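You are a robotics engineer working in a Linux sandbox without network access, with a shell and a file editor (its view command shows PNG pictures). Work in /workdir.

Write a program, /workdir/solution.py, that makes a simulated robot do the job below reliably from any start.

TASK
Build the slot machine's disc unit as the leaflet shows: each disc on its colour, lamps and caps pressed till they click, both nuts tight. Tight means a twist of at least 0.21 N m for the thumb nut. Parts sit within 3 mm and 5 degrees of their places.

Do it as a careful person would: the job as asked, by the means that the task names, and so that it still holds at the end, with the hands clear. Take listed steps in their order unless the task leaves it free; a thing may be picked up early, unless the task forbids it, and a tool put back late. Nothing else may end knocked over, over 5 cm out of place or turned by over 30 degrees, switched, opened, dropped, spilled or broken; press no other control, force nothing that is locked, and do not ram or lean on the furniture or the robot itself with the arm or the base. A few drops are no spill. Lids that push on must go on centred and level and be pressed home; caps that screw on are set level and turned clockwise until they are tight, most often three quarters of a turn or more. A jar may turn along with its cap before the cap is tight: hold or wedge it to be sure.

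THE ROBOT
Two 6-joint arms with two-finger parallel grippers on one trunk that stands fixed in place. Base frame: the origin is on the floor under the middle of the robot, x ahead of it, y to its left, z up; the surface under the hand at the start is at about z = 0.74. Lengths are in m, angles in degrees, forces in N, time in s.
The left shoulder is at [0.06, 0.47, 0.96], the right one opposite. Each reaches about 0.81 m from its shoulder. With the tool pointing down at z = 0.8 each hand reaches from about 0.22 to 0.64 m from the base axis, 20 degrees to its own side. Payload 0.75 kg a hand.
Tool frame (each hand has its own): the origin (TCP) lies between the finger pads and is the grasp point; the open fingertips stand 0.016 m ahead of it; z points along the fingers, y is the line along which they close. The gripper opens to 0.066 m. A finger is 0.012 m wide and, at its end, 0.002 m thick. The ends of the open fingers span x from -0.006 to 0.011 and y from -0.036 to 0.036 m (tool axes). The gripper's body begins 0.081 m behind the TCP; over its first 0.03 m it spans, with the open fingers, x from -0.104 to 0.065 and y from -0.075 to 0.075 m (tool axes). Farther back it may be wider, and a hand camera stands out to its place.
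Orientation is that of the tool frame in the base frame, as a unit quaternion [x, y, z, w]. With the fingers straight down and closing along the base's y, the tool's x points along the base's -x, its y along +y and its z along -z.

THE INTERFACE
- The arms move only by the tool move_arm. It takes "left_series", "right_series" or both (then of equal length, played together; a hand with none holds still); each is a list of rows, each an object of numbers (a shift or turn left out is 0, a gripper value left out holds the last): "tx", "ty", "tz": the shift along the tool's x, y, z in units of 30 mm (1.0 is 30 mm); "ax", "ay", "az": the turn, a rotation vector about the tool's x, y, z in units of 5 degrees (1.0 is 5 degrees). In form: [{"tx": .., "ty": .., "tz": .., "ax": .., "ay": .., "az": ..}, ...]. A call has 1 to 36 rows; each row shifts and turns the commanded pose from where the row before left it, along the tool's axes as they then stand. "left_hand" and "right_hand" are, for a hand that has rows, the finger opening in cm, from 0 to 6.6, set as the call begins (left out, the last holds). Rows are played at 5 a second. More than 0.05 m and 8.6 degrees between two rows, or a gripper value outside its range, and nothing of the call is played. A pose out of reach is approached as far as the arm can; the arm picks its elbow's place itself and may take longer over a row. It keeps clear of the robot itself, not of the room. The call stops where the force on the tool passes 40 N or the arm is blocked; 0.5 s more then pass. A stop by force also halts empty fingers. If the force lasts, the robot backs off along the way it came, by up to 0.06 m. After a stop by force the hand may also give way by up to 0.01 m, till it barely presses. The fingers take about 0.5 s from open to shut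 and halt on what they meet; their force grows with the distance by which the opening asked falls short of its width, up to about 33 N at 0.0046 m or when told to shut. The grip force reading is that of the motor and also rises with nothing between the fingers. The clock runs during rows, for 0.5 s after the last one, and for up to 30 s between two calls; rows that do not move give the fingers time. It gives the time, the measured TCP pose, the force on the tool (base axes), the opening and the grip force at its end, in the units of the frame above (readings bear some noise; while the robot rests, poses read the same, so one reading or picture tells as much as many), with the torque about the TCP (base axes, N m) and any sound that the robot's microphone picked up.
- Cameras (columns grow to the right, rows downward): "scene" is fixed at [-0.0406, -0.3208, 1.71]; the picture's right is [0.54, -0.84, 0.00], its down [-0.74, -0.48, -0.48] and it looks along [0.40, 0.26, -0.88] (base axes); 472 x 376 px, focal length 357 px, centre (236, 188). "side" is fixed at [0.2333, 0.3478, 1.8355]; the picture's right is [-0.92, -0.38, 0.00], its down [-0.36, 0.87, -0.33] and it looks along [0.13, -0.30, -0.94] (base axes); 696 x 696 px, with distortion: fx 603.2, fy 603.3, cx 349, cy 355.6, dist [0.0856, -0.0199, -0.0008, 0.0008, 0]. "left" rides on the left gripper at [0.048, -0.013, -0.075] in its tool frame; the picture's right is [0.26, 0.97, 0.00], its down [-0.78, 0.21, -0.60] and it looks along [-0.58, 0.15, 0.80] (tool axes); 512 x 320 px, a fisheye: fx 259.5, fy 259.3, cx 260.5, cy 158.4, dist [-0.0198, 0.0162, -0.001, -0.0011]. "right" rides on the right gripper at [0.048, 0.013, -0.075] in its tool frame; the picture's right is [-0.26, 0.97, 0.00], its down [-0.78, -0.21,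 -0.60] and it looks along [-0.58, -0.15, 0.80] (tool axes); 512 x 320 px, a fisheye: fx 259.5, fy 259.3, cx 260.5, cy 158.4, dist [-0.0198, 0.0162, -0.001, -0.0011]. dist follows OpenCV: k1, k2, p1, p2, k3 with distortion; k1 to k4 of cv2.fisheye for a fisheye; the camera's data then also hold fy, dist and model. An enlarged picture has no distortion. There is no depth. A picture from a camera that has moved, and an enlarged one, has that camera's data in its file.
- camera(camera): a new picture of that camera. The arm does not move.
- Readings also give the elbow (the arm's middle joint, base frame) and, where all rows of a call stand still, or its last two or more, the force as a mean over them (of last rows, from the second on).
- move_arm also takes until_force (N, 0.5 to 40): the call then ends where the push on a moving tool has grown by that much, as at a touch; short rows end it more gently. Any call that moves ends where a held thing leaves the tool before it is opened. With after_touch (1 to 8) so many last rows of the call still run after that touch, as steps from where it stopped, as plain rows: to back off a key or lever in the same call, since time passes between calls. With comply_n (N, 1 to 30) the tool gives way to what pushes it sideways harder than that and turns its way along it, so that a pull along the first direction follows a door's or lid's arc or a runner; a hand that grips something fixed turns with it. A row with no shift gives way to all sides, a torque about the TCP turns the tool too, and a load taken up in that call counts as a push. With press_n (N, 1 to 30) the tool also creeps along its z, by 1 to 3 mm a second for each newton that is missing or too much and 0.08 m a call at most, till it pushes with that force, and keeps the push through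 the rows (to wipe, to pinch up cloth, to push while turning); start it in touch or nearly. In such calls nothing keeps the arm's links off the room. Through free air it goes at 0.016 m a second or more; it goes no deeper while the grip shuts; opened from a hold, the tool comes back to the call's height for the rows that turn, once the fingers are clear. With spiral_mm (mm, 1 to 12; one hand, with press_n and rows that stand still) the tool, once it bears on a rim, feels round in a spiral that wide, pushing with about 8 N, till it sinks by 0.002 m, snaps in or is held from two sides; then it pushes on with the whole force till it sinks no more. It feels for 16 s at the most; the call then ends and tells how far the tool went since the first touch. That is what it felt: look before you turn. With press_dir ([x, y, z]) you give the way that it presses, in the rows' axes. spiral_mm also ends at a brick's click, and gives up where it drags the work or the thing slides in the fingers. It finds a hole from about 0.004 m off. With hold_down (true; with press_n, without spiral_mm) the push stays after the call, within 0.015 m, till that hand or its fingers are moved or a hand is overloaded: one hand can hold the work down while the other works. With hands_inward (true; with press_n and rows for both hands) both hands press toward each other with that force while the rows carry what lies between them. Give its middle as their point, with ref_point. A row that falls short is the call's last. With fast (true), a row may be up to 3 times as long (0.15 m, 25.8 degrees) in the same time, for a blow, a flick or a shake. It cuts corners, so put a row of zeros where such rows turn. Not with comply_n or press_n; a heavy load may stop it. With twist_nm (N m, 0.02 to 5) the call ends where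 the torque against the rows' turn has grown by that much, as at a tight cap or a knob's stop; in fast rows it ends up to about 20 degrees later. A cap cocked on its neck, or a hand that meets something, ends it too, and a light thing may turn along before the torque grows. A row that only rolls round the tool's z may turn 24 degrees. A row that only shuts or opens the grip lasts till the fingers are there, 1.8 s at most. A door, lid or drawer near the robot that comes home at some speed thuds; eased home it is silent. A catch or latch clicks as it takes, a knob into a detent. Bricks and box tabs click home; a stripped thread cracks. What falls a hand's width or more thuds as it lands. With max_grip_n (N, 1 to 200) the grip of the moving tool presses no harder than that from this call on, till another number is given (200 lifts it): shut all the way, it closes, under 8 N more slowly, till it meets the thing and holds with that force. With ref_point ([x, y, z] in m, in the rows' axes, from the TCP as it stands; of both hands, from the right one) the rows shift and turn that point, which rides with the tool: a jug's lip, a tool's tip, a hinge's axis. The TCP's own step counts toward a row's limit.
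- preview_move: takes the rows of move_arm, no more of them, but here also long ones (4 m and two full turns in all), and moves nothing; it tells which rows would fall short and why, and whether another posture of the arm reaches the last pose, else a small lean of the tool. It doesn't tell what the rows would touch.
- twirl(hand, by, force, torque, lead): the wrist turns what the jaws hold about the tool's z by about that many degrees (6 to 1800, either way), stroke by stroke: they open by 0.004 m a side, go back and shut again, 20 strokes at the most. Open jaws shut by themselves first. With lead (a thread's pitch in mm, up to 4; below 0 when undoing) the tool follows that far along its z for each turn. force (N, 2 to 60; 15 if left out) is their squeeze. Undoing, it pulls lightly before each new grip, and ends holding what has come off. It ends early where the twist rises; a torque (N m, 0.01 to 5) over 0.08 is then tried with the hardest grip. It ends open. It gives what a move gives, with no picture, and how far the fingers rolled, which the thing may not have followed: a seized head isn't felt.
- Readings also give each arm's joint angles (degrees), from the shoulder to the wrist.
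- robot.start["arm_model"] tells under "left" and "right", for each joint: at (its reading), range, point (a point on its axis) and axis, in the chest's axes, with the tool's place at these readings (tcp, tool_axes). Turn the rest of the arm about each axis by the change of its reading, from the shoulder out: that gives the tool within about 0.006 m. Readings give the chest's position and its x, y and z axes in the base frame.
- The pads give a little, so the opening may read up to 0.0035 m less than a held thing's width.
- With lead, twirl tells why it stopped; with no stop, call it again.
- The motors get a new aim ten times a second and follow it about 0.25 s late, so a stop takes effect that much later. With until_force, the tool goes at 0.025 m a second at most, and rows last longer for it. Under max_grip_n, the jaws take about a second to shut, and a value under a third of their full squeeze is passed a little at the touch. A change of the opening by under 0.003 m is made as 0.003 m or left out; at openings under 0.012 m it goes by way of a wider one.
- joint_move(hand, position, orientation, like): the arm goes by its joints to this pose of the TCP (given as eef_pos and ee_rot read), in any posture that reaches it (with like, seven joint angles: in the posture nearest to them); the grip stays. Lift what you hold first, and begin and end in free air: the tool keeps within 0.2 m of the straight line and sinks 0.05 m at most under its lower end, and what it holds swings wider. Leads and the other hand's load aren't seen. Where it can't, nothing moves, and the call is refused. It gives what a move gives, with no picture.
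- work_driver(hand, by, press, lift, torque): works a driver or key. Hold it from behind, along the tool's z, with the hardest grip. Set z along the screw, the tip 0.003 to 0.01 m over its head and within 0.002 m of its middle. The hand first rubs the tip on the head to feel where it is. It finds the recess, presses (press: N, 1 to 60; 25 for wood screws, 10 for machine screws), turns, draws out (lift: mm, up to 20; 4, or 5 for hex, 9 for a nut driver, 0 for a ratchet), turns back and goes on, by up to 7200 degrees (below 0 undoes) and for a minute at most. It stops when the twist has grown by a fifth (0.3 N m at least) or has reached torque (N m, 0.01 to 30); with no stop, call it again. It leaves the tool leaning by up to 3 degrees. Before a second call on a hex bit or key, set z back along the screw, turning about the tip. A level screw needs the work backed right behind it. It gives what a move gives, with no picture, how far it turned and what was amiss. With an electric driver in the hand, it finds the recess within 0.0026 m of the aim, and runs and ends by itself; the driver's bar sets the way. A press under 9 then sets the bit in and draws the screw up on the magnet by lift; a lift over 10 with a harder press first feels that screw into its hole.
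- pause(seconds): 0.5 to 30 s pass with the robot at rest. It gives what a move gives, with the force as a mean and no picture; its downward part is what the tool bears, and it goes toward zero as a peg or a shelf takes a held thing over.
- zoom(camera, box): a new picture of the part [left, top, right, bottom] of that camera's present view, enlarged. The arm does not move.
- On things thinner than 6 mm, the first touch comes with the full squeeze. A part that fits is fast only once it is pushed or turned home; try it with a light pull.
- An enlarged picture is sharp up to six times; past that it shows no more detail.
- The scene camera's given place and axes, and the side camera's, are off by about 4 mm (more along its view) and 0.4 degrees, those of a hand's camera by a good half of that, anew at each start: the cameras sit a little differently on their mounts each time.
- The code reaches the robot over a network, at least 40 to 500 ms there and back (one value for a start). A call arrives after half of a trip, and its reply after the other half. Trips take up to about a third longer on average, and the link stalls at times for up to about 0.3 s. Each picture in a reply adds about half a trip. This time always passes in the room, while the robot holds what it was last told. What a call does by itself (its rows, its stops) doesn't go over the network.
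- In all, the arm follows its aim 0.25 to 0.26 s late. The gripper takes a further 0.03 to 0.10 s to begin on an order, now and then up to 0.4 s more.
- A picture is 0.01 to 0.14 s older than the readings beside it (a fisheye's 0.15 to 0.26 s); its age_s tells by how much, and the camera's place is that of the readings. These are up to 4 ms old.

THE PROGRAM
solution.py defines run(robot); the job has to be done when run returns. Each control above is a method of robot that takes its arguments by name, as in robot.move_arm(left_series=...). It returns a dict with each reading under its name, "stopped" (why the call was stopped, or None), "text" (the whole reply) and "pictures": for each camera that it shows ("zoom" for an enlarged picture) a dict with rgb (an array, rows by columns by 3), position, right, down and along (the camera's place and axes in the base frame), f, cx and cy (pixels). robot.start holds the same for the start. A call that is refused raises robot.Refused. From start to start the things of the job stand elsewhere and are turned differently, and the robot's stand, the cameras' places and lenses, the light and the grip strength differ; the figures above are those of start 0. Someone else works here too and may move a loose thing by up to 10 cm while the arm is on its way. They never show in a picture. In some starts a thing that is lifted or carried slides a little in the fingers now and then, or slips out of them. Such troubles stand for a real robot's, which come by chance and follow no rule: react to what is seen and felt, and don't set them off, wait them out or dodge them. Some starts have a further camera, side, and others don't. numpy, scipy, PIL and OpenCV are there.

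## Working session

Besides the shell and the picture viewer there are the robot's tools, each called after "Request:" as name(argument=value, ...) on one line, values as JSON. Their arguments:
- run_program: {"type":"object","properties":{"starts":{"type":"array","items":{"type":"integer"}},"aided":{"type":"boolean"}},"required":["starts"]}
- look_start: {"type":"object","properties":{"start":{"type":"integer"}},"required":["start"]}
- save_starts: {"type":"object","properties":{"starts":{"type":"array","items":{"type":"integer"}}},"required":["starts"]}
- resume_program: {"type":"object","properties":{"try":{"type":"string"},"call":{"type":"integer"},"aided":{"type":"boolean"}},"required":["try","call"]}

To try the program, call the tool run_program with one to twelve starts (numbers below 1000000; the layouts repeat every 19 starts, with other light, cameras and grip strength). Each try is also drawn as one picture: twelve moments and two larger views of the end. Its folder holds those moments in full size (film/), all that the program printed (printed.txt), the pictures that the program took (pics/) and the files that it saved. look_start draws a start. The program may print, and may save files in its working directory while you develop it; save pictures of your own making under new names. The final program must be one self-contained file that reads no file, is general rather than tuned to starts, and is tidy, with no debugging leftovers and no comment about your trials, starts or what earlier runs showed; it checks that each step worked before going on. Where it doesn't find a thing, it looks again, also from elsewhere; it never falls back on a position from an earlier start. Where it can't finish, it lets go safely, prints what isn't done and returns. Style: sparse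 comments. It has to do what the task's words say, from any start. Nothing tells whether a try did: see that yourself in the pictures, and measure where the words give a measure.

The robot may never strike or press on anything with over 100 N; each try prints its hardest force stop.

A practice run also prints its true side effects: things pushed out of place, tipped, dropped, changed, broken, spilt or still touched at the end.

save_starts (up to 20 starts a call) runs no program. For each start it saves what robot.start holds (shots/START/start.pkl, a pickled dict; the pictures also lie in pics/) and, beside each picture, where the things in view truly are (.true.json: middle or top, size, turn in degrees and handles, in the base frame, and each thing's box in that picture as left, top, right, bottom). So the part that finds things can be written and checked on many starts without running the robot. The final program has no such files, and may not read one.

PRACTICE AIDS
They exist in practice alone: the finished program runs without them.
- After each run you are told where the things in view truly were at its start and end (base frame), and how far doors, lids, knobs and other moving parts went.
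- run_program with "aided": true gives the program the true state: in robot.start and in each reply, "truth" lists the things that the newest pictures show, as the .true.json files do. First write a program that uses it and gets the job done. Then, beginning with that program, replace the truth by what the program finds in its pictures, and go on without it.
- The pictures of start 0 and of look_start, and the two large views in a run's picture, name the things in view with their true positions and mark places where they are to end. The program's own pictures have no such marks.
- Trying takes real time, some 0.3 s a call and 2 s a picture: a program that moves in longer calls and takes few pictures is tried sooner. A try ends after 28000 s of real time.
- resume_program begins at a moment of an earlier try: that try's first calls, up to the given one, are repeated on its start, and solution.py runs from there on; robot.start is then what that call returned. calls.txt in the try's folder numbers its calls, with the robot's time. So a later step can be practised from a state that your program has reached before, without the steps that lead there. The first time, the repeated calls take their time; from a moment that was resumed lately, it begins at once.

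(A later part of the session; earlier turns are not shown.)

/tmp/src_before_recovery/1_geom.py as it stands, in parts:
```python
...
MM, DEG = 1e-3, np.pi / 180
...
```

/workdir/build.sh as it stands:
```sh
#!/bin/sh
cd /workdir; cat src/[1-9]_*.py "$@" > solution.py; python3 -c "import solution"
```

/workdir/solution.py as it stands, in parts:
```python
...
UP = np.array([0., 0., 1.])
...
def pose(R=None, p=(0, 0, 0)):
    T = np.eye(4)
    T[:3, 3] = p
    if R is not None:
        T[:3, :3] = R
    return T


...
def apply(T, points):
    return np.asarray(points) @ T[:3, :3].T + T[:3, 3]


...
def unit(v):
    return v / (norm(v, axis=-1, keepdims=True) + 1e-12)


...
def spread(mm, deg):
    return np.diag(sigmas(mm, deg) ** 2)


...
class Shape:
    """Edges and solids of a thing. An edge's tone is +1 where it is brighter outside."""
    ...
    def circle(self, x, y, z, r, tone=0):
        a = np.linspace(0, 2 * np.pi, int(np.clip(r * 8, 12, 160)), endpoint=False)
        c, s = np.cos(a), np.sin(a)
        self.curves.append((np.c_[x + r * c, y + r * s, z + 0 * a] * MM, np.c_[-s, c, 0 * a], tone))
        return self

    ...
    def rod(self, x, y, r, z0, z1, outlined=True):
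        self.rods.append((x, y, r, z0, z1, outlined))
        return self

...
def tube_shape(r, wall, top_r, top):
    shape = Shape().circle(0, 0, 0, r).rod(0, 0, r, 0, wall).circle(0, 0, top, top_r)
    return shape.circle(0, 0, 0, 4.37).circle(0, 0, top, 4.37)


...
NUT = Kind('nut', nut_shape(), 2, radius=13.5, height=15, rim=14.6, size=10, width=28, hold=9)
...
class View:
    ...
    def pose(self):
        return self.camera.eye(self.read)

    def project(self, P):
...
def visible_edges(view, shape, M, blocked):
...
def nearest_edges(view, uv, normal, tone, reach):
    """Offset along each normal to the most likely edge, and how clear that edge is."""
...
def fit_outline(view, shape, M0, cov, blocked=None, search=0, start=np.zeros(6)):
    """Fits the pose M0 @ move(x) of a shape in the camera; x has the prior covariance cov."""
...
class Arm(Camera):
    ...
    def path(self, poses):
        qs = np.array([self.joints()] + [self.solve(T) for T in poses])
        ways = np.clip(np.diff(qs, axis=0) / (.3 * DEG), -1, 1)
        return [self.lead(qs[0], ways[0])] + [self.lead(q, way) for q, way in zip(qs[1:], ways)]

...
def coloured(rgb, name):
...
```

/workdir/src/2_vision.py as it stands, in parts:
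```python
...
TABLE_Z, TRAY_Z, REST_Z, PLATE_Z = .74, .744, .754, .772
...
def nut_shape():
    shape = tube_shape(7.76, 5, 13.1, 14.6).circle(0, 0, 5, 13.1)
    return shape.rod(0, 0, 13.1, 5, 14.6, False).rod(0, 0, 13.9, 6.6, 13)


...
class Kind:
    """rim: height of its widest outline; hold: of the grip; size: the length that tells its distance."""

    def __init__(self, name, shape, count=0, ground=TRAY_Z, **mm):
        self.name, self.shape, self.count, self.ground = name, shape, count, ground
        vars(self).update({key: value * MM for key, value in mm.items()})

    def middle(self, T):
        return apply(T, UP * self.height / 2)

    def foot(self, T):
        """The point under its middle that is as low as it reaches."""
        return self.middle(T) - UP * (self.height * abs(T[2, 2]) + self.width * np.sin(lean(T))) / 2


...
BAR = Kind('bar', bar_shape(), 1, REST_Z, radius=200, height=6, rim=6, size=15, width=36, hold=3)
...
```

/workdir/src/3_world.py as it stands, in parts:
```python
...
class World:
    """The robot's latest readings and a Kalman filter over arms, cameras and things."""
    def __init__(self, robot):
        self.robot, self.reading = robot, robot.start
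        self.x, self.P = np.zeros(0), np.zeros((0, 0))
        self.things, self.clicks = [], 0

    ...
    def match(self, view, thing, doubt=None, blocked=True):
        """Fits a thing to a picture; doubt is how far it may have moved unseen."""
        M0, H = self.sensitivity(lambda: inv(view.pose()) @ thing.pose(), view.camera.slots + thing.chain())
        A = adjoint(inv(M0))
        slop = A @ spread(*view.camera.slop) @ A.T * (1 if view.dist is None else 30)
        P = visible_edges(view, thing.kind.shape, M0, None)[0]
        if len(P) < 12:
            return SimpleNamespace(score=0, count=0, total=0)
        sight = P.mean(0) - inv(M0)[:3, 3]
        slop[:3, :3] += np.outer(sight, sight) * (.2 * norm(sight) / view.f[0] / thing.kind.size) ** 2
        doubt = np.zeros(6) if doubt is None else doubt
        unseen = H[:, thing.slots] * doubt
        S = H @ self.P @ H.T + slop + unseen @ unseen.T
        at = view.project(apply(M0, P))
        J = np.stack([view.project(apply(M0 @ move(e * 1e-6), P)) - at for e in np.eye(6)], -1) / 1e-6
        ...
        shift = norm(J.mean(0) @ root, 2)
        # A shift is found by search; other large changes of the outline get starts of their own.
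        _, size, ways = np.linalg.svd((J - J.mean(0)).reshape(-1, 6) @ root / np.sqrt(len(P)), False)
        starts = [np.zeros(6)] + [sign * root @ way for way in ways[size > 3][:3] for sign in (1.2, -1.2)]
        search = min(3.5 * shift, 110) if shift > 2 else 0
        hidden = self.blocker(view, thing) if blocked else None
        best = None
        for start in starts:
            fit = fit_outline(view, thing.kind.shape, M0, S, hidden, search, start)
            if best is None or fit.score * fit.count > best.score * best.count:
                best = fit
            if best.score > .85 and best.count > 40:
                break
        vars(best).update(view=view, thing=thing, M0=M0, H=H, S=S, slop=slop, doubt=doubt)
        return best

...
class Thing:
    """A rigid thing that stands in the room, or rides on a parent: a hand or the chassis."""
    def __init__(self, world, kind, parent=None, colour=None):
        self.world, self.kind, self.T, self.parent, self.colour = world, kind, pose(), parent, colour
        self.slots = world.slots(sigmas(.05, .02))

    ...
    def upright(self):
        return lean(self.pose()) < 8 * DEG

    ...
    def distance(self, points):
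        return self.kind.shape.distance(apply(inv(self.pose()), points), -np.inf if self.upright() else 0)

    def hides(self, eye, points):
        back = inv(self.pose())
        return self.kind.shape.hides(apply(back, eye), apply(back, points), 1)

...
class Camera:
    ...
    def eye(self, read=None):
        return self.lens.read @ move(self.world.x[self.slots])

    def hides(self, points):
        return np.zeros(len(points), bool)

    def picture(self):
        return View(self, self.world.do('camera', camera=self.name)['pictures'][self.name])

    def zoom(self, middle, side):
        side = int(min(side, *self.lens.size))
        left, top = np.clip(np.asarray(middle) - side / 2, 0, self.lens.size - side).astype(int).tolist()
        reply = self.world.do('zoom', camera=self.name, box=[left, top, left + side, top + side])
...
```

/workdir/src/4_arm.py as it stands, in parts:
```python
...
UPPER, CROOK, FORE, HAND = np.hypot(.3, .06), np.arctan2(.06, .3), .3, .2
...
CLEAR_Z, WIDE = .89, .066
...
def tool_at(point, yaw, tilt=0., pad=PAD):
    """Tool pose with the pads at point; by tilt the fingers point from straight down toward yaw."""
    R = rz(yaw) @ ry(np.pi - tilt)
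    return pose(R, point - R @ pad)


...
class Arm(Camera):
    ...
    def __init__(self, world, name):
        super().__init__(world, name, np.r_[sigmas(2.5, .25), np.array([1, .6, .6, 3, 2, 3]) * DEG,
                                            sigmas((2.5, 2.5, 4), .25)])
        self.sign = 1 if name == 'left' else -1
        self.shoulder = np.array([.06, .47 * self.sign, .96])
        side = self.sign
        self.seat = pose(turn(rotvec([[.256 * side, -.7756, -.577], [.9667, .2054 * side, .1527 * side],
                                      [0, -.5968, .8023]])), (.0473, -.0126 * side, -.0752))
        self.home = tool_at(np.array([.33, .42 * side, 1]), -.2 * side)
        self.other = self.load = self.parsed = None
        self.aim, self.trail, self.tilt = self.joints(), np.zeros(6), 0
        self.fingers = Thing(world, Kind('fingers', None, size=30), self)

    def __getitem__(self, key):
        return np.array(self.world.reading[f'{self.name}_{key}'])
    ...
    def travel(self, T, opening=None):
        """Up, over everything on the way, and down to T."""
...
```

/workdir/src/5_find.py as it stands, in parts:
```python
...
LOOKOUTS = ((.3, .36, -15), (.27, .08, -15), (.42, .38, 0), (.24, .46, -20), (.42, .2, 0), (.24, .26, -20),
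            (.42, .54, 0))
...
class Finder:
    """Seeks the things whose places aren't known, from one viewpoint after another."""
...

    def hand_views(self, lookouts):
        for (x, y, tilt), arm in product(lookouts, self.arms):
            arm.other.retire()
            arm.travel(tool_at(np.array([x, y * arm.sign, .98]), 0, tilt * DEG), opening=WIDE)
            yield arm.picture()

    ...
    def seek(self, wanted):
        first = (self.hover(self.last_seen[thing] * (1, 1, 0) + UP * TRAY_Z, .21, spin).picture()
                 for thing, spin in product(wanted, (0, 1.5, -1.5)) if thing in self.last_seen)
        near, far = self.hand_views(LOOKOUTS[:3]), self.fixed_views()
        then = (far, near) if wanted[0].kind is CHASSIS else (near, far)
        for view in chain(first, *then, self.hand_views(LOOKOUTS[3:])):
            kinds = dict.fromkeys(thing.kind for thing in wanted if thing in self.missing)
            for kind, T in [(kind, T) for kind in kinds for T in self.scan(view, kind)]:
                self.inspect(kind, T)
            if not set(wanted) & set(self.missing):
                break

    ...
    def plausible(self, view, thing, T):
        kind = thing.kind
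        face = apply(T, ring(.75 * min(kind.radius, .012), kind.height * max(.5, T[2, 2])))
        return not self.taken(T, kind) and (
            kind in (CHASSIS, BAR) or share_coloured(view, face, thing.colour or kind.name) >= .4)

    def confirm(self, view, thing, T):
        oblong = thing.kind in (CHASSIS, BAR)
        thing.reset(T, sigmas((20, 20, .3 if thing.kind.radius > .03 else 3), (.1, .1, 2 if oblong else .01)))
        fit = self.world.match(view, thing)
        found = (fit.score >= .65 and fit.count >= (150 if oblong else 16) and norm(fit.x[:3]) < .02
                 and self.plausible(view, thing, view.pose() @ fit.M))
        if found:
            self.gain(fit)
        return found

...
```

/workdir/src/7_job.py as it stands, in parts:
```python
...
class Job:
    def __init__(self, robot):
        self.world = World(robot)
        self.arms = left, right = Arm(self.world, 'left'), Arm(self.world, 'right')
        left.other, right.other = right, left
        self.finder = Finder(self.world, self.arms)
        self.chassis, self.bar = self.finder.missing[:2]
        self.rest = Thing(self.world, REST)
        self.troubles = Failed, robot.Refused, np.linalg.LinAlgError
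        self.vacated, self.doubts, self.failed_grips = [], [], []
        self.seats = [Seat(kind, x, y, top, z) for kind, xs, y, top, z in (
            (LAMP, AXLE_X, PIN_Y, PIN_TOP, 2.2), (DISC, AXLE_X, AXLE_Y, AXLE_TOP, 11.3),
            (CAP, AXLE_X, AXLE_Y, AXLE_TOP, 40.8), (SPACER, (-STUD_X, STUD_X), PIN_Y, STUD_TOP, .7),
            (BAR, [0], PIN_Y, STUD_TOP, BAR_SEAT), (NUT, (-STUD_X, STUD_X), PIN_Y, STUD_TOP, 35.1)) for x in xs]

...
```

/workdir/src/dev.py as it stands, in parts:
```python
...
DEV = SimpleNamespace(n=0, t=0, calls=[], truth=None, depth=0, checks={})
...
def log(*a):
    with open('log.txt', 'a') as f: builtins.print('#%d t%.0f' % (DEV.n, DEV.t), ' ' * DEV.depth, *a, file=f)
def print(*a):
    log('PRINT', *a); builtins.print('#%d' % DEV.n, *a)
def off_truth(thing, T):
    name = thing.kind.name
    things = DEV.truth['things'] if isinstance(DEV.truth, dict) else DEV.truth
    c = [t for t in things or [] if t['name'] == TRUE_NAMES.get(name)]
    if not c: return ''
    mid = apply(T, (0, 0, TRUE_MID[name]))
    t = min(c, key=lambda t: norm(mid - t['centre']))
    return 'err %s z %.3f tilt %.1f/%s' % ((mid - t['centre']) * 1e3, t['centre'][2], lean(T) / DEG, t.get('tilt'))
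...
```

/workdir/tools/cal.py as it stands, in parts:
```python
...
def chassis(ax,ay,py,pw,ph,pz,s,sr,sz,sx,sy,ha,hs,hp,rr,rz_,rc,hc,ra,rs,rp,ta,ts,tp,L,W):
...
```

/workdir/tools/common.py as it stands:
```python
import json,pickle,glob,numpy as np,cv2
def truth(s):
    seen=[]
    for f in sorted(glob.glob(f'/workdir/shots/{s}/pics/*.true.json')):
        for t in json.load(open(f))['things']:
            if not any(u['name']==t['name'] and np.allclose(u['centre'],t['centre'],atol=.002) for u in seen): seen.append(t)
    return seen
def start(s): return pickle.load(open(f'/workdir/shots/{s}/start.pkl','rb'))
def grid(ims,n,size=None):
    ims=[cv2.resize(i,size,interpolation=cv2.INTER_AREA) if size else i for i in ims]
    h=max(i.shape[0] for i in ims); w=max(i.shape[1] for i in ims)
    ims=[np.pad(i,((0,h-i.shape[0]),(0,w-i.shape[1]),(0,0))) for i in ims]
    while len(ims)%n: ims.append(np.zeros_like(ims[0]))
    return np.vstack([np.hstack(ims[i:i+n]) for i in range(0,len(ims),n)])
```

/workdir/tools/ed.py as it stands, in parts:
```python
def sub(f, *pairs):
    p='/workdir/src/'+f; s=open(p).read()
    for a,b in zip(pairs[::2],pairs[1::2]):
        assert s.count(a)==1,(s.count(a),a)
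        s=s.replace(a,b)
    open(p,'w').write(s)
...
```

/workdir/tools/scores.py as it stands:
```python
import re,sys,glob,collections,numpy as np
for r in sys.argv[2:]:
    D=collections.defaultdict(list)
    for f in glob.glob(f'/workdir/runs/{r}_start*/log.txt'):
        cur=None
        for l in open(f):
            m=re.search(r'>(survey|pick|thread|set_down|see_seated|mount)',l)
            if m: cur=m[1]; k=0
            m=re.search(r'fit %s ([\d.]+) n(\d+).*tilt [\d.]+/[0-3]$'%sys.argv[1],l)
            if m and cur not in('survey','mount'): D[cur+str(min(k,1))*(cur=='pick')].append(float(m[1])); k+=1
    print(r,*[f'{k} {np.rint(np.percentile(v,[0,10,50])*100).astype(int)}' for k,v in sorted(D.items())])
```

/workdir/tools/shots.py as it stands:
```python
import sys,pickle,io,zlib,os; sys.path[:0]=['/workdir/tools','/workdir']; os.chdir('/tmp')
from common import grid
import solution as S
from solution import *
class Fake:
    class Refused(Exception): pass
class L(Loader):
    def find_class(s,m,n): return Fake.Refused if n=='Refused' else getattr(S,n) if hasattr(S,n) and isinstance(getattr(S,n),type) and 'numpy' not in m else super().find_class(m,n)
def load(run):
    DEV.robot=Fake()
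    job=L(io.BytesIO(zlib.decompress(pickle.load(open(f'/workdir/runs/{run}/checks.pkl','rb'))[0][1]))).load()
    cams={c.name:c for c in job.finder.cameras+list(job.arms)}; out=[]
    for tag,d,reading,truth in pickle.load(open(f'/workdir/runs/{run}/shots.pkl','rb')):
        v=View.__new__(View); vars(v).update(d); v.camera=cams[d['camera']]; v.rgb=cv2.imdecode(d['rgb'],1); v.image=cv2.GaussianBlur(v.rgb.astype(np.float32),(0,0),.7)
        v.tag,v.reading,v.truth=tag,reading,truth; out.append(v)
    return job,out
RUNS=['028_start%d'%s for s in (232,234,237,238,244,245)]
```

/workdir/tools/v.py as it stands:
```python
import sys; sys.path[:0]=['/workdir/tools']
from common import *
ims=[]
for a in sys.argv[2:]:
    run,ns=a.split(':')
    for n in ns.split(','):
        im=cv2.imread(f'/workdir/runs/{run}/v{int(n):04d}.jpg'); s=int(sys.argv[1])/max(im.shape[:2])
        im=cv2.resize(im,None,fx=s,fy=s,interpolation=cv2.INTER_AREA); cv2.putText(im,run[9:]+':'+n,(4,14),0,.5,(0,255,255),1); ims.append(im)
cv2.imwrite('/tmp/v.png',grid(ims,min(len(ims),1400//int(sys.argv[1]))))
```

```bash
cd /workdir && grep -n "NUT = " -B1 -A2 /tmp/src_before_recovery/2_vision.py; grep -n "def tube_shape" -A5 /tmp/src_before_recovery/2_vision.py; cat /tmp/t4.py; python3 tools/scores.py nut 027 031; ls runs | tail -30; ls runs/031_start262 | head -20
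```

```text
175-SPACER = Kind('spacer', tube_shape(8.98, 28.05, 8.98, 28.05), 2, radius=9, height=28, rim=28, size=9, width=18, hold=19)
176:NUT = Kind('nut', nut_shape(), 2, radius=13.5, height=15, rim=14.6, size=10, width=28, hold=9)
177-REST = Kind('rest', Shape().box((-151, -10, -14), (151, 10, -6)).box((-151, -35, -14), (-139, 35, -1))
178-            .box((139, -35, -14), (151, 35, -1)), radius=155)
132:def tube_shape(r, wall, top_r, top):
133-    shape = Shape().circle(0, 0, 0, r).rod(0, 0, r, 0, wall).circle(0, 0, top, top_r)
134-    return shape.circle(0, 0, 0, 4.37).circle(0, 0, top, 4.37)
135-
136-
137-def nut_shape():
import sys; sys.path.insert(0,'/workdir/tools')
from shots import *
from builtins import print
from scipy.optimize import minimize
np.set_printoptions(precision=2)
def make(z1,r1,z2,R,z3,z0): 
    return Shape().circle(0,0,z0,7.76).rod(0,0,7.76,z0,5).circle(0,0,z0,4.37).rod(0,0,r1-.1,z1+.1,14.5,False).turned((0,z1,0),(r1,z1,1),(R,z2,0),(R,z3,0),(13.1,14.6,1),(4.37,14.6,1),(0,14.6,0))
k=NUT; data=[]
for r in RUNS:
    if '244' in r: continue
    job,vs=load(r)
    for v in vs:
        if v.tag!='close' or v.truth['name']!='thumb nut' or v.truth['tilt'] not in (0,180): continue
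        c=np.array(v.truth['centre']); R=ry(v.truth['tilt']*DEG)
        f=fit_outline(v,k.shape,inv(v.pose())@pose(R,c-R[:,2]*k.height/2),spread(3,(5,5,.01)),None,60)
        if f.score>.6: data.append((v,f.M))
def cost(sh,show=False):
    tot=[];sc=[]
    for v,M in data:
        f=fit_outline(v,sh,M,spread(3,(3,3,.01)))
        P,uv,n,t,g=visible_edges(v,sh,f.M,None); m,cl=nearest_edges(v,uv,n,t,4)
        tot.append((np.minimum(abs(m),3)*cl).sum()/cl.sum()); sc.append(f.score)
    return (np.mean(tot),np.array(sc)) if show else np.mean(tot)
print(*cost(k.shape,True))
p0=np.array([4.8,13.1,5.6,13.9,13.7,0]); r=minimize(lambda p:cost(make(*p)),p0,method='Nelder-Mead',options=dict(initial_simplex=np.vstack([p0,p0+.3*np.eye(len(p0))]),maxfev=160))
print(r.x,*cost(make(*r.x),True))
027 pick0 [ 83  88 100] pick1 [27 86 96] see_seated [79 88 95] set_down [86 90 95] thread [81 82 91]
031 pick0 [60 79 95] pick1 [52 60 86] see_seated [24 81 89] set_down [80 84 93] thread [77 82 90]
027_start220
027_start223
027_start225
027_start226
028_start232
028_start234
028_start237
028_start238
028_start244
028_start245
029_start250
029_start251
029_start252
029_start253
030_start254
030_start255
030_start256
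030_start257
030_start258
030_start259
030_start260
030_start261
031_start259
031_start262
031_start263
031_start264
031_start265
031_start266
031_start267
031_start268
calls.pkl
calls.txt
checks.pkl
film
film.png
log.txt
pics
printed.txt
solution.py
v0003.jpg
v0004.jpg
v0006.jpg
v0008.jpg
v0010.jpg
v0012.jpg
v0015.jpg
v0017.jpg
v0019.jpg
v0021.jpg
v0024.jpg
```

```bash
cd /workdir && grep -n "def nut_shape" -A5 runs/027_start220/solution.py; grep -n "def tube_shape" -A4 runs/027_start220/solution.py; grep -n "^NUT" runs/027_start220/solution.py;  grep -n "def nut_shape" -A4 runs/031_start262/solution.py; grep -H "fit nut 0.[3-6]" runs/031_start*/log.txt | grep "/0$" | cut -c1-150 | head -20; cat tools/shots.py
```

```text
227:def tube_shape(r, wall, top_r, top):
228-    return Shape().circle(0, 0, 0, r).rod(0, 0, r, 0, wall).circle(0, 0, top, top_r)
229-
230-
231-def finger_shape(opening):
264:NUT = Kind('nut', Shape().circle(0, 0, 14.6, 13.1).circle(0, 0, 14.6, 4.33).rod(0, 0, 13, 0, 14.6, False), 2,
251:def nut_shape():
252-    shape = tube_shape(7.76, 5, 13.1, 14.6).circle(0, 0, 5, 13.1)
253-    return shape.rod(0, 0, 13.1, 5, 14.6, False).rod(0, 0, 13.9, 6.6, 13)
254-
255-
runs/031_start265/log.txt:#896 t1200     fit nut 0.60 n107 s1.1 [ 0.4 -0.8  1.2 -0.1 -0.  -0. ] err [1.  0.6 1.7] z 0.751 tilt 0.1/0
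runs/031_start265/log.txt:#904 t1206     fit nut 0.59 n107 s0.8 [ 0.  -0.4  0.1  0.1 -0.   0. ] err [1.  0.3 1.7] z 0.751 tilt 0.0/0
runs/031_start265/log.txt:#904 t1206     fit nut 0.59 n108 s0.5 [ 0.  -0.4  0.1  0.1 -0.   0. ] err [1.  0.3 1.7] z 0.751 tilt 0.0/0
runs/031_start266/log.txt:#1136 t1648     fit nut 0.62 n115 s1.9 [ 0.3 -0.6  0.7 -0.1 -0.  -0. ] err [2.6 1.2 1.4] z 0.751 tilt 0.1/0
runs/031_start268/log.txt:#716 t1307     fit nut 0.52 n85 s1.9 [-0.7  0.1  0.8  0.   0.1 -0. ] err [-3.4 -2.2  1.2] z 0.751 tilt 0.1/0
runs/031_start268/log.txt:#716 t1307     fit nut 0.52 n85 s1.8 [-0.7  0.1  0.8  0.   0.  -0. ] err [-3.4 -2.2  1.2] z 0.751 tilt 0.1/0
import sys,pickle,io,zlib,os; sys.path[:0]=['/workdir/tools','/workdir']; os.chdir('/tmp')
from common import grid
import solution as S
from solution import *
class Fake:
    class Refused(Exception): pass
class L(Loader):
    def find_class(s,m,n): return Fake.Refused if n=='Refused' else getattr(S,n) if hasattr(S,n) and isinstance(getattr(S,n),type) and 'numpy' not in m else super().find_class(m,n)
def load(run):
    DEV.robot=Fake()
    job=L(io.BytesIO(zlib.decompress(pickle.load(open(f'/workdir/runs/{run}/checks.pkl','rb'))[0][1]))).load()
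    cams={c.name:c for c in job.finder.cameras+list(job.arms)}; out=[]
    for tag,d,reading,truth in pickle.load(open(f'/workdir/runs/{run}/shots.pkl','rb')):
        v=View.__new__(View); vars(v).update(d); v.camera=cams[d['camera']]; v.rgb=cv2.imdecode(d['rgb'],1); v.image=cv2.GaussianBlur(v.rgb.astype(np.float32),(0,0),.7)
        v.tag,v.reading,v.truth=tag,reading,truth; out.append(v)
    return job,out
RUNS=['028_start%d'%s for s in (232,234,237,238,244,245)]
```

```bash
cd /workdir && python3 tools/v.py 450 031_start265:896,904 031_start266:1136 031_start268:716
```

```text
(no output)
```

View /tmp/v.png

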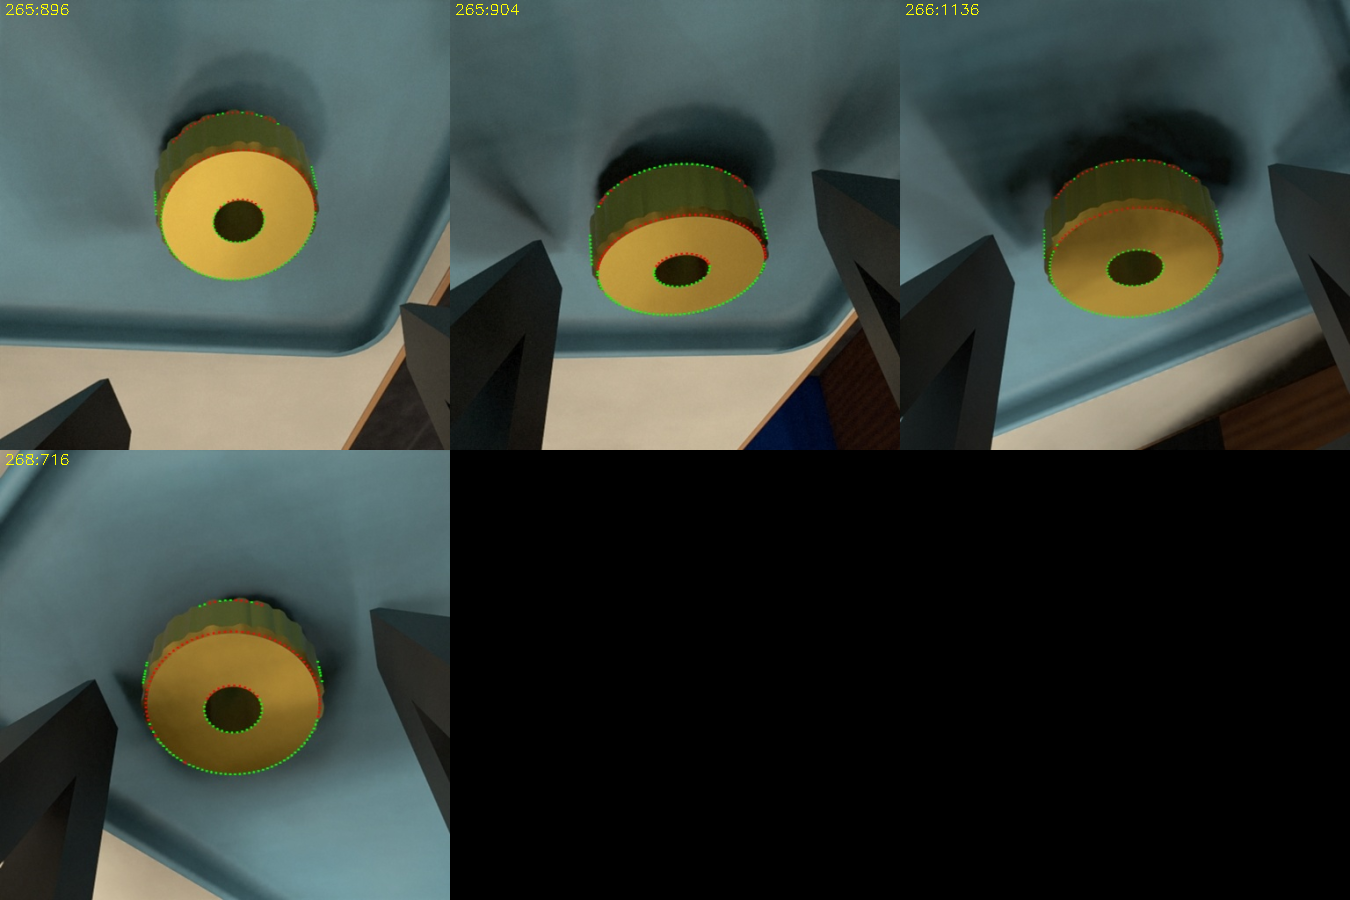

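```bash
cd /workdir && ls runs/031_start265/pics | head -8; ls runs/031_start265/pics | wc -l; ls runs/031_start265/v*.jpg | wc -l; cat runs/031_start265/pics/$(ls runs/031_start265/pics | grep json | tail -1) | head -c 900; grep -n "" runs/031_start265/calls.txt | sed -n 894,898p | cut -c1-200
```

```text
000_left.json
000_left.png
000_right.json
000_right.png
000_scene.json
000_scene.png
000_side.json
000_side.png
736
364
{"position": [0.3434, 0.0027, 0.81], "right": [-0.6854, 0.7204, 0.1058], "down": [0.4038, 0.2551, 0.8785], "along": [0.606, 0.6449, -0.4657], "f": 483.7, "cx": 257.1, "cy": 377.6, "age_s": 0.2}894:894 1195.9 s move_arm
895:895 1200.2 s move_arm
896:896 1200.2 s zoom
897:897 1201.2 s joint_move
898:898 1202.1 s joint_move
```

```bash
cd /workdir && ls runs/031_start265/pics | sed -n 9,14p; cat > tools/nutpics.py <<'EOF'
import sys,re,glob,json,pickle,os; sys.path[:0]=['/workdir']; os.chdir('/tmp')
import solution as S
from solution import *
from builtins import print
S.View.__init__=S._view
face=Shape().circle(0,0,14.6,13.1).circle(0,0,14.6,4.33)
out=[]
for d in sorted(glob.glob('/workdir/runs/027_*')+glob.glob('/workdir/runs/031_*')):
    calls=[int(l.split()[0]) for l in open(d+'/calls.txt') if l.split()[-1] in('zoom','camera')]
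    cur=None
    for l in open(d+'/log.txt'):
        m=re.search(r'>(survey|pick|thread|set_down|see_seated|mount)',l)
        if m: cur=m[1]
        m=re.search(r'#(\d+).*fit nut ([\d.]+) n(\d+).*tilt [\d.]+/0$',l)
        if m and (cur=='pick' or cur in('thread','see_seated') and np.random.rand()<.1):
            i=calls.index(int(m[1]))+1
            f=glob.glob(d+'/pics/%03d_*.json'%i)[0]
            p=json.load(open(f)); p['rgb']=cv2.imread(f[:-4]+'png')[...,::-1].copy()
            out.append((d[-12:],int(m[1]),cur,p))
pickle.dump(out,open('/tmp/nutpics.pkl','wb')); print(len(out))
sys.path.insert(0,'/workdir/tools')
ims=[cv2.resize(o[3]['rgb'][...,::-1],(128,128)) for o in out[:60]]
cv2.imwrite('/tmp/v.png',np.vstack([np.hstack(ims[i:i+10]) for i in range(0,60,10)]))
EOF
./build.sh src/dev.py; python3 tools/nutpics.py
```

```text
003_zoom.json
003_zoom.png
004_zoom.json
004_zoom.png
007_zoom.json
007_zoom.pngTraceback (most recent call last):
  File "/workdir/tools/nutpics.py", line 17, in <module>
    f=glob.glob(d+'/pics/%03d_*.json'%i)[0]
      ~~~~~~~~~~~~~~~~~~~~~~~~~~~~~~~~~~^^^
IndexError: list index out of range
```

View /tmp/v.png

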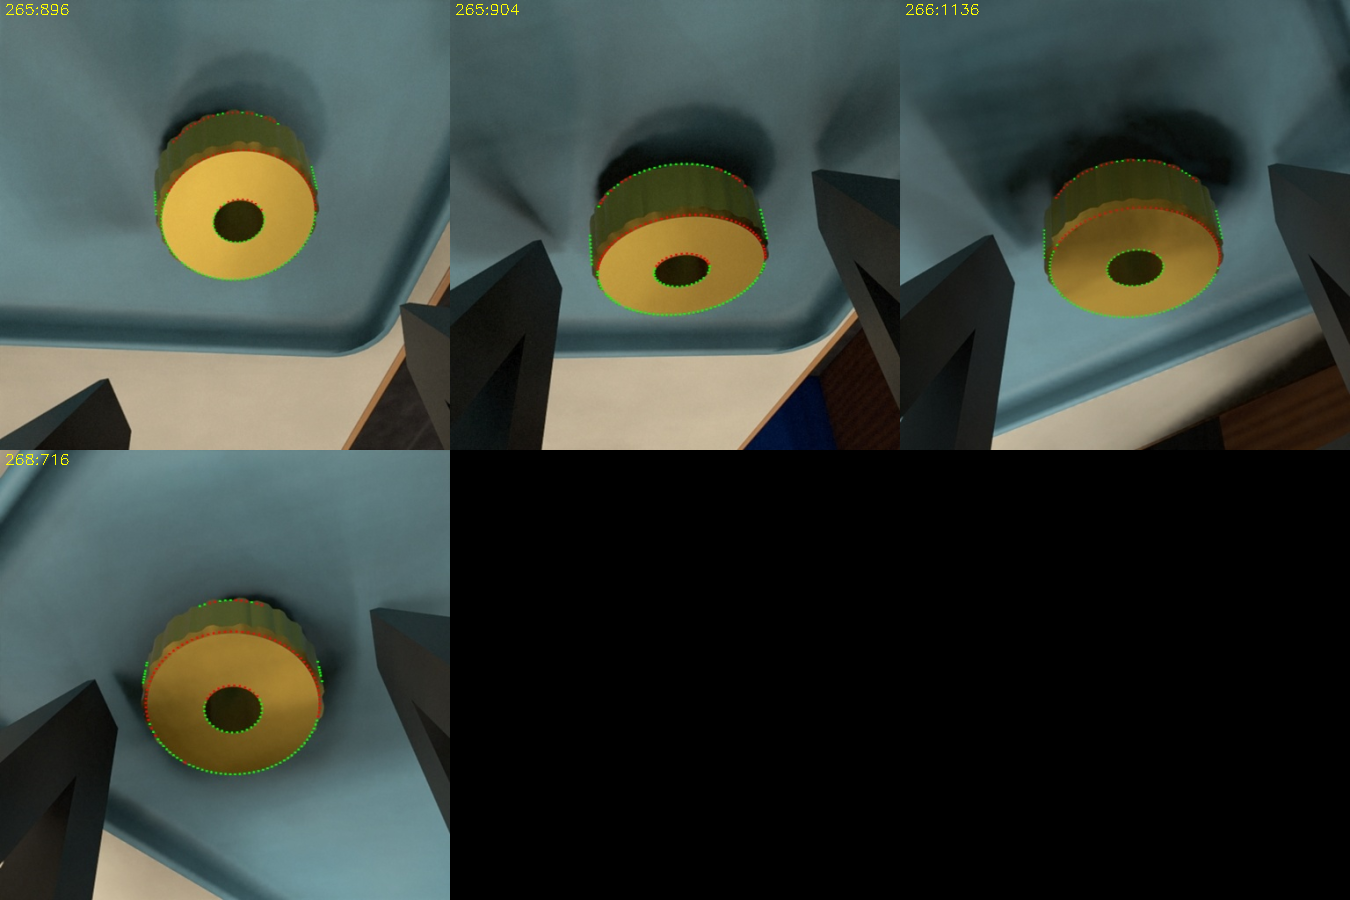

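```bash
cd /workdir && sed -i 's/i=calls.index(int(m\[1\]))+1/i=int(m[1])/; s/and (cur==.pick. or cur in(.thread.,.see_seated.) and np.random.rand()<.1)/and cur=="pick"/' tools/nutpics.py && python3 tools/nutpics.py && cat > /tmp/t5.py <<'EOF'
import sys,pickle,os; sys.path[:0]=['/workdir']; os.chdir('/tmp')
import solution as S
from solution import *
from builtins import print
S.View.__init__=S._view
np.set_printoptions(precision=2)
face=Shape().circle(0,0,14.6,13.1).circle(0,0,14.6,4.33)
data=[]
for run,n,cur,p in pickle.load(open('/tmp/nutpics.pkl','rb')):
    v=View(None,p)
    m=coloured(v.image,'nut')&(cv2.cvtColor(v.image/255,cv2.COLOR_RGB2HSV)[...,1]>.5)
    k,lab,st,cen=cv2.connectedComponentsWithStats(m.astype(np.uint8))
    if k<2: continue
    i=1+np.argmax(st[1:,4]/(1+(norm(cen[1:]-256,axis=1)/80)**2))
    dist=v.f[0]*.028/st[i,2]; c=np.r_[(cen[i]-v.centre)/v.f,1]*dist
    R=v.read[:3,:3].T
    f=fit_outline(v,NUT.shape,pose(R,c-R[:,2]*.01),spread(5,(3,3,.01)),None,30)
    if not f.count: continue
    f=fit_outline(v,face,f.M,spread(3,(3,3,.01)))
    if f.score>.9: data.append((v,f.M))
print(len(data))
pickle.dump(data,open('/tmp/nutdata.pkl','wb'))
rows=[]
for v,M in data:
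    sh=Shape().circle(0,0,5,13.5).rod(0,0,13.5,5,14.6,False)
    P,uv,nn,t,g=visible_edges(v,sh,M,None); m,cl=nearest_edges(v,uv,nn,t,6)
    dz=((v.project(apply(M,P+UP*1e-4))-uv)*nn).sum(1)*10
    dr=((v.project(apply(M,P+unit(P*(1,1,0))*1e-4))-uv)*nn).sum(1)*10
    rows+= [(a,b,c) for a,b,c,w in zip(dz,dr,m,cl) if w>.5]
A=np.array(rows); w=np.ones(len(A))
for _ in range(20):
    x=np.linalg.lstsq(A[:,:2]*w[:,None],A[:,2]*w,rcond=None)[0]; r=A[:,2]-A[:,:2]@x; w=1/np.sqrt(1+r*r)
print('z,r',x+(5,13.5),'within 1px',(abs(r)<1).mean())
def make(z,r,R,z0,z1): return tube_shape(7.76,5,13.1,14.6).circle(0,0,z,r).rod(0,0,min(r,13.1),z,14.6,False).rod(0,0,R,z0,z1)
for name,sh in dict(now=NUT.shape,fit=make(5+x[0],13.5+x[1],13.9,6.6,13),a=make(5,13.5,13.9,6.6,13),b=make(5.8,13.9,13.9,5.8,13),c=make(5,13.8,13.8,5,13)).items():
    fs=[fit_outline(v,sh,M,spread(1,(.3,.3,.01))) for v,M in data]
    print(name,np.percentile([f.score for f in fs],[0,10,50]),np.mean([f.x[:3] for f in fs],0)*1e3)
EOF
python3 /tmp/t5.py
```

```text
Traceback (most recent call last):
  File "/workdir/tools/nutpics.py", line 17, in <module>
    f=glob.glob(d+'/pics/%03d_*.json'%i)[0]
      ~~~~~~~~~~~~~~~~~~~~~~~~~~~~~~~~~~^^^
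IndexError: list index out of range
python3.13: can't open file '/tmp/t5.py': [Errno 2] No such file or directory
```

```bash
cd /workdir && for d in runs/027_* runs/030_* runs/031_*; do echo -n "$d:$(ls $d/pics 2>/dev/null| wc -l) "; done; df -h /workdir | tail -1; ls runs/031_start265/pics | grep -E "^(89|90)"
```

```text
runs/027_start210:352 runs/027_start212:308 runs/027_start213:300 runs/027_start215:308 runs/027_start216:358 runs/027_start217:388 runs/027_start218:356 runs/027_start219:324 runs/027_start220:340 runs/027_start223:318 runs/027_start225:320 runs/027_start226:282 runs/030_start254:864 runs/030_start255:766 runs/030_start256:996 runs/030_start257:340 runs/030_start258:920 runs/030_start259:1094 runs/030_start260:1324 runs/030_start261:986 runs/031_start259:514 runs/031_start262:404 runs/031_start263:1364 runs/031_start264:608 runs/031_start265:736 runs/031_start266:570 runs/031_start267:1418 runs/031_start268:534 /dev/vda        252G  8.7G   73G  11% /
893_zoom.json
893_zoom.png
902_zoom.json
902_zoom.png
905_zoom.json
905_zoom.png
907_zoom.json
907_zoom.png
```

```bash
cd /workdir && python3 - <<'EOF'
s=open('tools/nutpics.py').read()
s=s.replace("    calls=[int(l.split()[0]) for l in open(d+'/calls.txt') if l.split()[-1] in('zoom','camera')]","    num=lambda f:int(re.search(r'(\\d+)',os.path.basename(f))[1]); pics=dict(zip(sorted(map(num,glob.glob(d+'/v*.jpg'))),sorted([f for f in glob.glob(d+'/pics/*.json') if num(f)],key=num)))")
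s=s.replace("f=glob.glob(d+'/pics/%03d_*.json'%i)[0]","f=pics[i]")
open('tools/nutpics.py','w').write(s)
EOF
python3 tools/nutpics.py; cat > /tmp/t5.py <<'EOF'
import sys,pickle,os; sys.path[:0]=['/workdir']; os.chdir('/tmp')
import solution as S
from solution import *
from builtins import print
S.View.__init__=S._view
np.set_printoptions(precision=2)
face=Shape().circle(0,0,14.6,13.1).circle(0,0,14.6,4.33)
data=[]
for run,n,cur,p in pickle.load(open('/tmp/nutpics.pkl','rb')):
    v=View(None,p)
    m=coloured(v.image,'nut')&(cv2.cvtColor(v.image/255,cv2.COLOR_RGB2HSV)[...,1]>.5)
    k,lab,st,cen=cv2.connectedComponentsWithStats(m.astype(np.uint8))
    if k<2: continue
    i=1+np.argmax(st[1:,4]/(1+(norm(cen[1:]-256,axis=1)/80)**2))
    dist=v.f[0]*.028/st[i,2]; c=np.r_[(cen[i]-v.centre)/v.f,1]*dist
    R=v.read[:3,:3].T
    f=fit_outline(v,NUT.shape,pose(R,c-R[:,2]*.01),spread(5,(3,3,.01)),None,30)
    if not f.count: continue
    f=fit_outline(v,face,f.M,spread(3,(3,3,.01)))
    if f.score>.9: data.append((v,f.M))
print(len(data))
rows=[]
for v,M in data:
    sh=Shape().circle(0,0,5,13.5).rod(0,0,13.5,5,14.6,False)
    P,uv,nn,t,g=visible_edges(v,sh,M,None); m,cl=nearest_edges(v,uv,nn,t,6)
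    dz=((v.project(apply(M,P+UP*1e-4))-uv)*nn).sum(1)*10
    dr=((v.project(apply(M,P+unit(P*(1,1,0))*1e-4))-uv)*nn).sum(1)*10
    rows+= [(a,b,c) for a,b,c,w in zip(dz,dr,m,cl) if w>.5]
A=np.array(rows); w=np.ones(len(A))
for _ in range(20):
    x=np.linalg.lstsq(A[:,:2]*w[:,None],A[:,2]*w,rcond=None)[0]; r=A[:,2]-A[:,:2]@x; w=1/np.sqrt(1+r*r)
print('z,r',x+(5,13.5),'within 1px',(abs(r)<1).mean())
def make(z,r,R,z0,z1): return tube_shape(7.76,5,13.1,14.6).circle(0,0,z,r).rod(0,0,min(r,13.1),z,14.6,False).rod(0,0,R,z0,z1)
for name,sh in dict(now=NUT.shape,fit=make(5+x[0],13.5+x[1],13.9,6.6,13),a=make(5,13.5,13.9,6.6,13),b=make(5.8,13.9,13.9,5.8,13),c=make(5,13.8,13.8,5,13)).items():
    fs=[fit_outline(v,sh,M,spread(1,(.3,.3,.01))) for v,M in data]
    print(name,np.percentile([f.score for f in fs],[0,10,50]),np.mean([f.x[:3] for f in fs],0)*1e3)
EOF
python3 /tmp/t5.py
```

```text
142
121
z,r [ 5.17 13.8 ] within 1px 0.4099147121535181
now [0.68 0.82 0.95] [-0.06 -0.03  0.11]
fit [0.75 0.8  0.85] [-0.08 -0.03  0.12]
a [0.77 0.8  0.87] [-0.13 -0.03  0.19]
b [0.74 0.79 0.84] [-0.1  -0.04  0.17]
c [0.74 0.77 0.82] [-0.02 -0.01  0.03]
```

```bash
cd /workdir && python3 - <<'EOF'
import sys; sys.path.insert(0,'tools')
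from ed import *
print(open('tools/ed.py').read())
EOF
grep -n "arms\b" src/3_world.py src/5_find.py | head
```

```text
def sub(f, *pairs):
    p='/workdir/src/'+f; s=open(p).read()
    for a,b in zip(pairs[::2],pairs[1::2]):
        assert s.count(a)==1,(s.count(a),a)
        s=s.replace(a,b)
    open(p,'w').write(s)
def between(f,a,b,new):
    p='/workdir/src/'+f; s=open(p).read()
    assert s.count(a)==1,(s.count(a),a)
    i=s.index(a); j=s.index(b,i+1) if b else len(s)
    open(p,'w').write(s[:i]+new+s[j:])

src/3_world.py:4:    """The robot's latest readings and a Kalman filter over arms, cameras and things."""
src/5_find.py:65:    def __init__(self, world, arms):
src/5_find.py:66:        self.world, self.arms = world, arms
src/5_find.py:92:        for arm in self.arms:
src/5_find.py:98:        for (x, y, tilt), arm in product(lookouts, self.arms):
src/5_find.py:105:        arm = min(self.arms, key=lambda arm: norm(point - arm.shoulder))
```

```bash
cd /workdir && cp -r src /tmp/src_ctx_start && python3 - <<'EOF'
import sys; sys.path.insert(0,'tools')
from ed import *
sub('2_vision.py',
"""    def __init__(self, name, shape, count=0, ground=TRAY_Z, **mm):
        self.name, self.shape, self.count, self.ground = name, shape, count, ground
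""","""    def __init__(self, name, shape, count=0, ground=TRAY_Z, face=None, **mm):
        self.name, self.shape, self.count, self.ground, self.face = name, shape, count, ground, face
""",
'''    """rim: height of its widest outline; hold: of the grip; size: the length that tells its distance."""
''','''    """A sort of thing.

    face: its only sharp edges when upright; rim: the height of its widest outline;
    hold: the height of the grip; size: the length that tells its distance.
    """
''',
"NUT = Kind('nut', nut_shape(), 2, radius=13.5,","NUT = Kind('nut', nut_shape(), 2, face=Shape().circle(0, 0, 14.6, 13.1).circle(0, 0, 14.6, 4.33),\n           radius=13.5,")
sub('3_world.py',
"self.things, self.clicks = [], 0","self.arms, self.things, self.clicks = [], [], 0",
"        P = visible_edges(view, thing.kind.shape, M0, None)[0]\n","        shape = thing.kind.face if thing.kind.face and thing.upright() else thing.kind.shape\n        P = visible_edges(view, shape, M0, None)[0]\n",
"fit = fit_outline(view, thing.kind.shape, M0, S,","fit = fit_outline(view, shape, M0, S,",
'''    def hides(self, points):
        return np.zeros(len(points), bool)
''','''    def hides(self, points):
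        """Which of the points, in the camera's frame, lie behind the robot's own parts."""
        hidden = np.zeros(len(points), bool)
        for arm in self.world.arms:
            body, wrist = apply(arm.pose(), [(-.01, 0, -.11), (0, 0, -HAND)])
            balls = apply(inv(self.eye()), [body, *np.linspace(wrist, arm['elbow'], 6)])
            hidden |= (norm(np.cross(unit(points)[:, None], balls), axis=2) < [.08] + 6 * [.04]).any(1)
        return hidden
''')
sub('4_arm.py',"        self.fingers = Thing(world, Kind('fingers', None, size=30), self)\n","        self.fingers = Thing(world, Kind('fingers', None, size=30), self)\n        world.arms.append(self)\n")
sub('5_find.py',
"""    def __init__(self, world, arms):
        self.world, self.arms = world, arms
""","""    def __init__(self, world):
        self.world, self.arms = world, world.arms
""",
"def hand_views(self, lookouts):","def hand_views(self, lookouts, yaw=0):",
"arm.travel(tool_at(np.array([x, y * arm.sign, .98]), 0, tilt * DEG), opening=WIDE)","arm.travel(tool_at(np.array([x, y * arm.sign, .98]), yaw * arm.sign, tilt * DEG), opening=WIDE)",
"self.hand_views(LOOKOUTS[3:])):","self.hand_views(LOOKOUTS[3:]), self.hand_views(LOOKOUTS[:3], -1.3)):",
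"""found = (fit.score >= .65 and fit.count >= (150 if oblong else 16) and norm(fit.x[:3]) < .02
                 and self.plausible(view, thing, view.pose() @ fit.M))""",
"""found = (fit.score >= (.72 if thing.kind is BAR else .65) and fit.count >= (150 if oblong else 16)
                 and norm(fit.x[:3]) < .02 and self.plausible(view, thing, view.pose() @ fit.M))""")
sub('7_job.py',"Finder(self.world, self.arms)","Finder(self.world)")
EOF
cat > /tmp/o.py <<'EOF'
STOP_AT = 0
_survey = Job.survey
def survey(self):
    _survey(self)
    print('missing', [str(t) for t in self.finder.missing], 'chassis', off_truth(self.chassis, self.chassis.pose()), 'bar', off_truth(self.bar, self.bar.pose()))
Job.survey = survey
_match2 = World.match
def match2(self, view, thing, doubt=None, blocked=True):
    f = _match2(self, view, thing, doubt, blocked)
    if not isinstance(view.camera, Arm) and hasattr(view, 'drawn'):
        u, v = np.mgrid[0:512:8, 0:512:8].reshape(2, -1)
        h = view.camera.hides(np.c_[(np.c_[u, v] - view.centre) / view.f, 0 * u + 1])
        for a, b in zip(u[h], v[h]): cv2.circle(view.drawn, (int(a), int(b)), 1, (255, 0, 255), -1)
        cv2.imwrite('v%04d.jpg' % view.n, view.drawn)
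    return f
World.match = match2
def print(*a):
    log('PRINT', *a)
    if 'Not done' not in str(a[0]): builtins.print('#%d' % DEV.n, *a)
EOF
./build.sh src/dev.py /tmp/o.py
```

```text
(no output)
```

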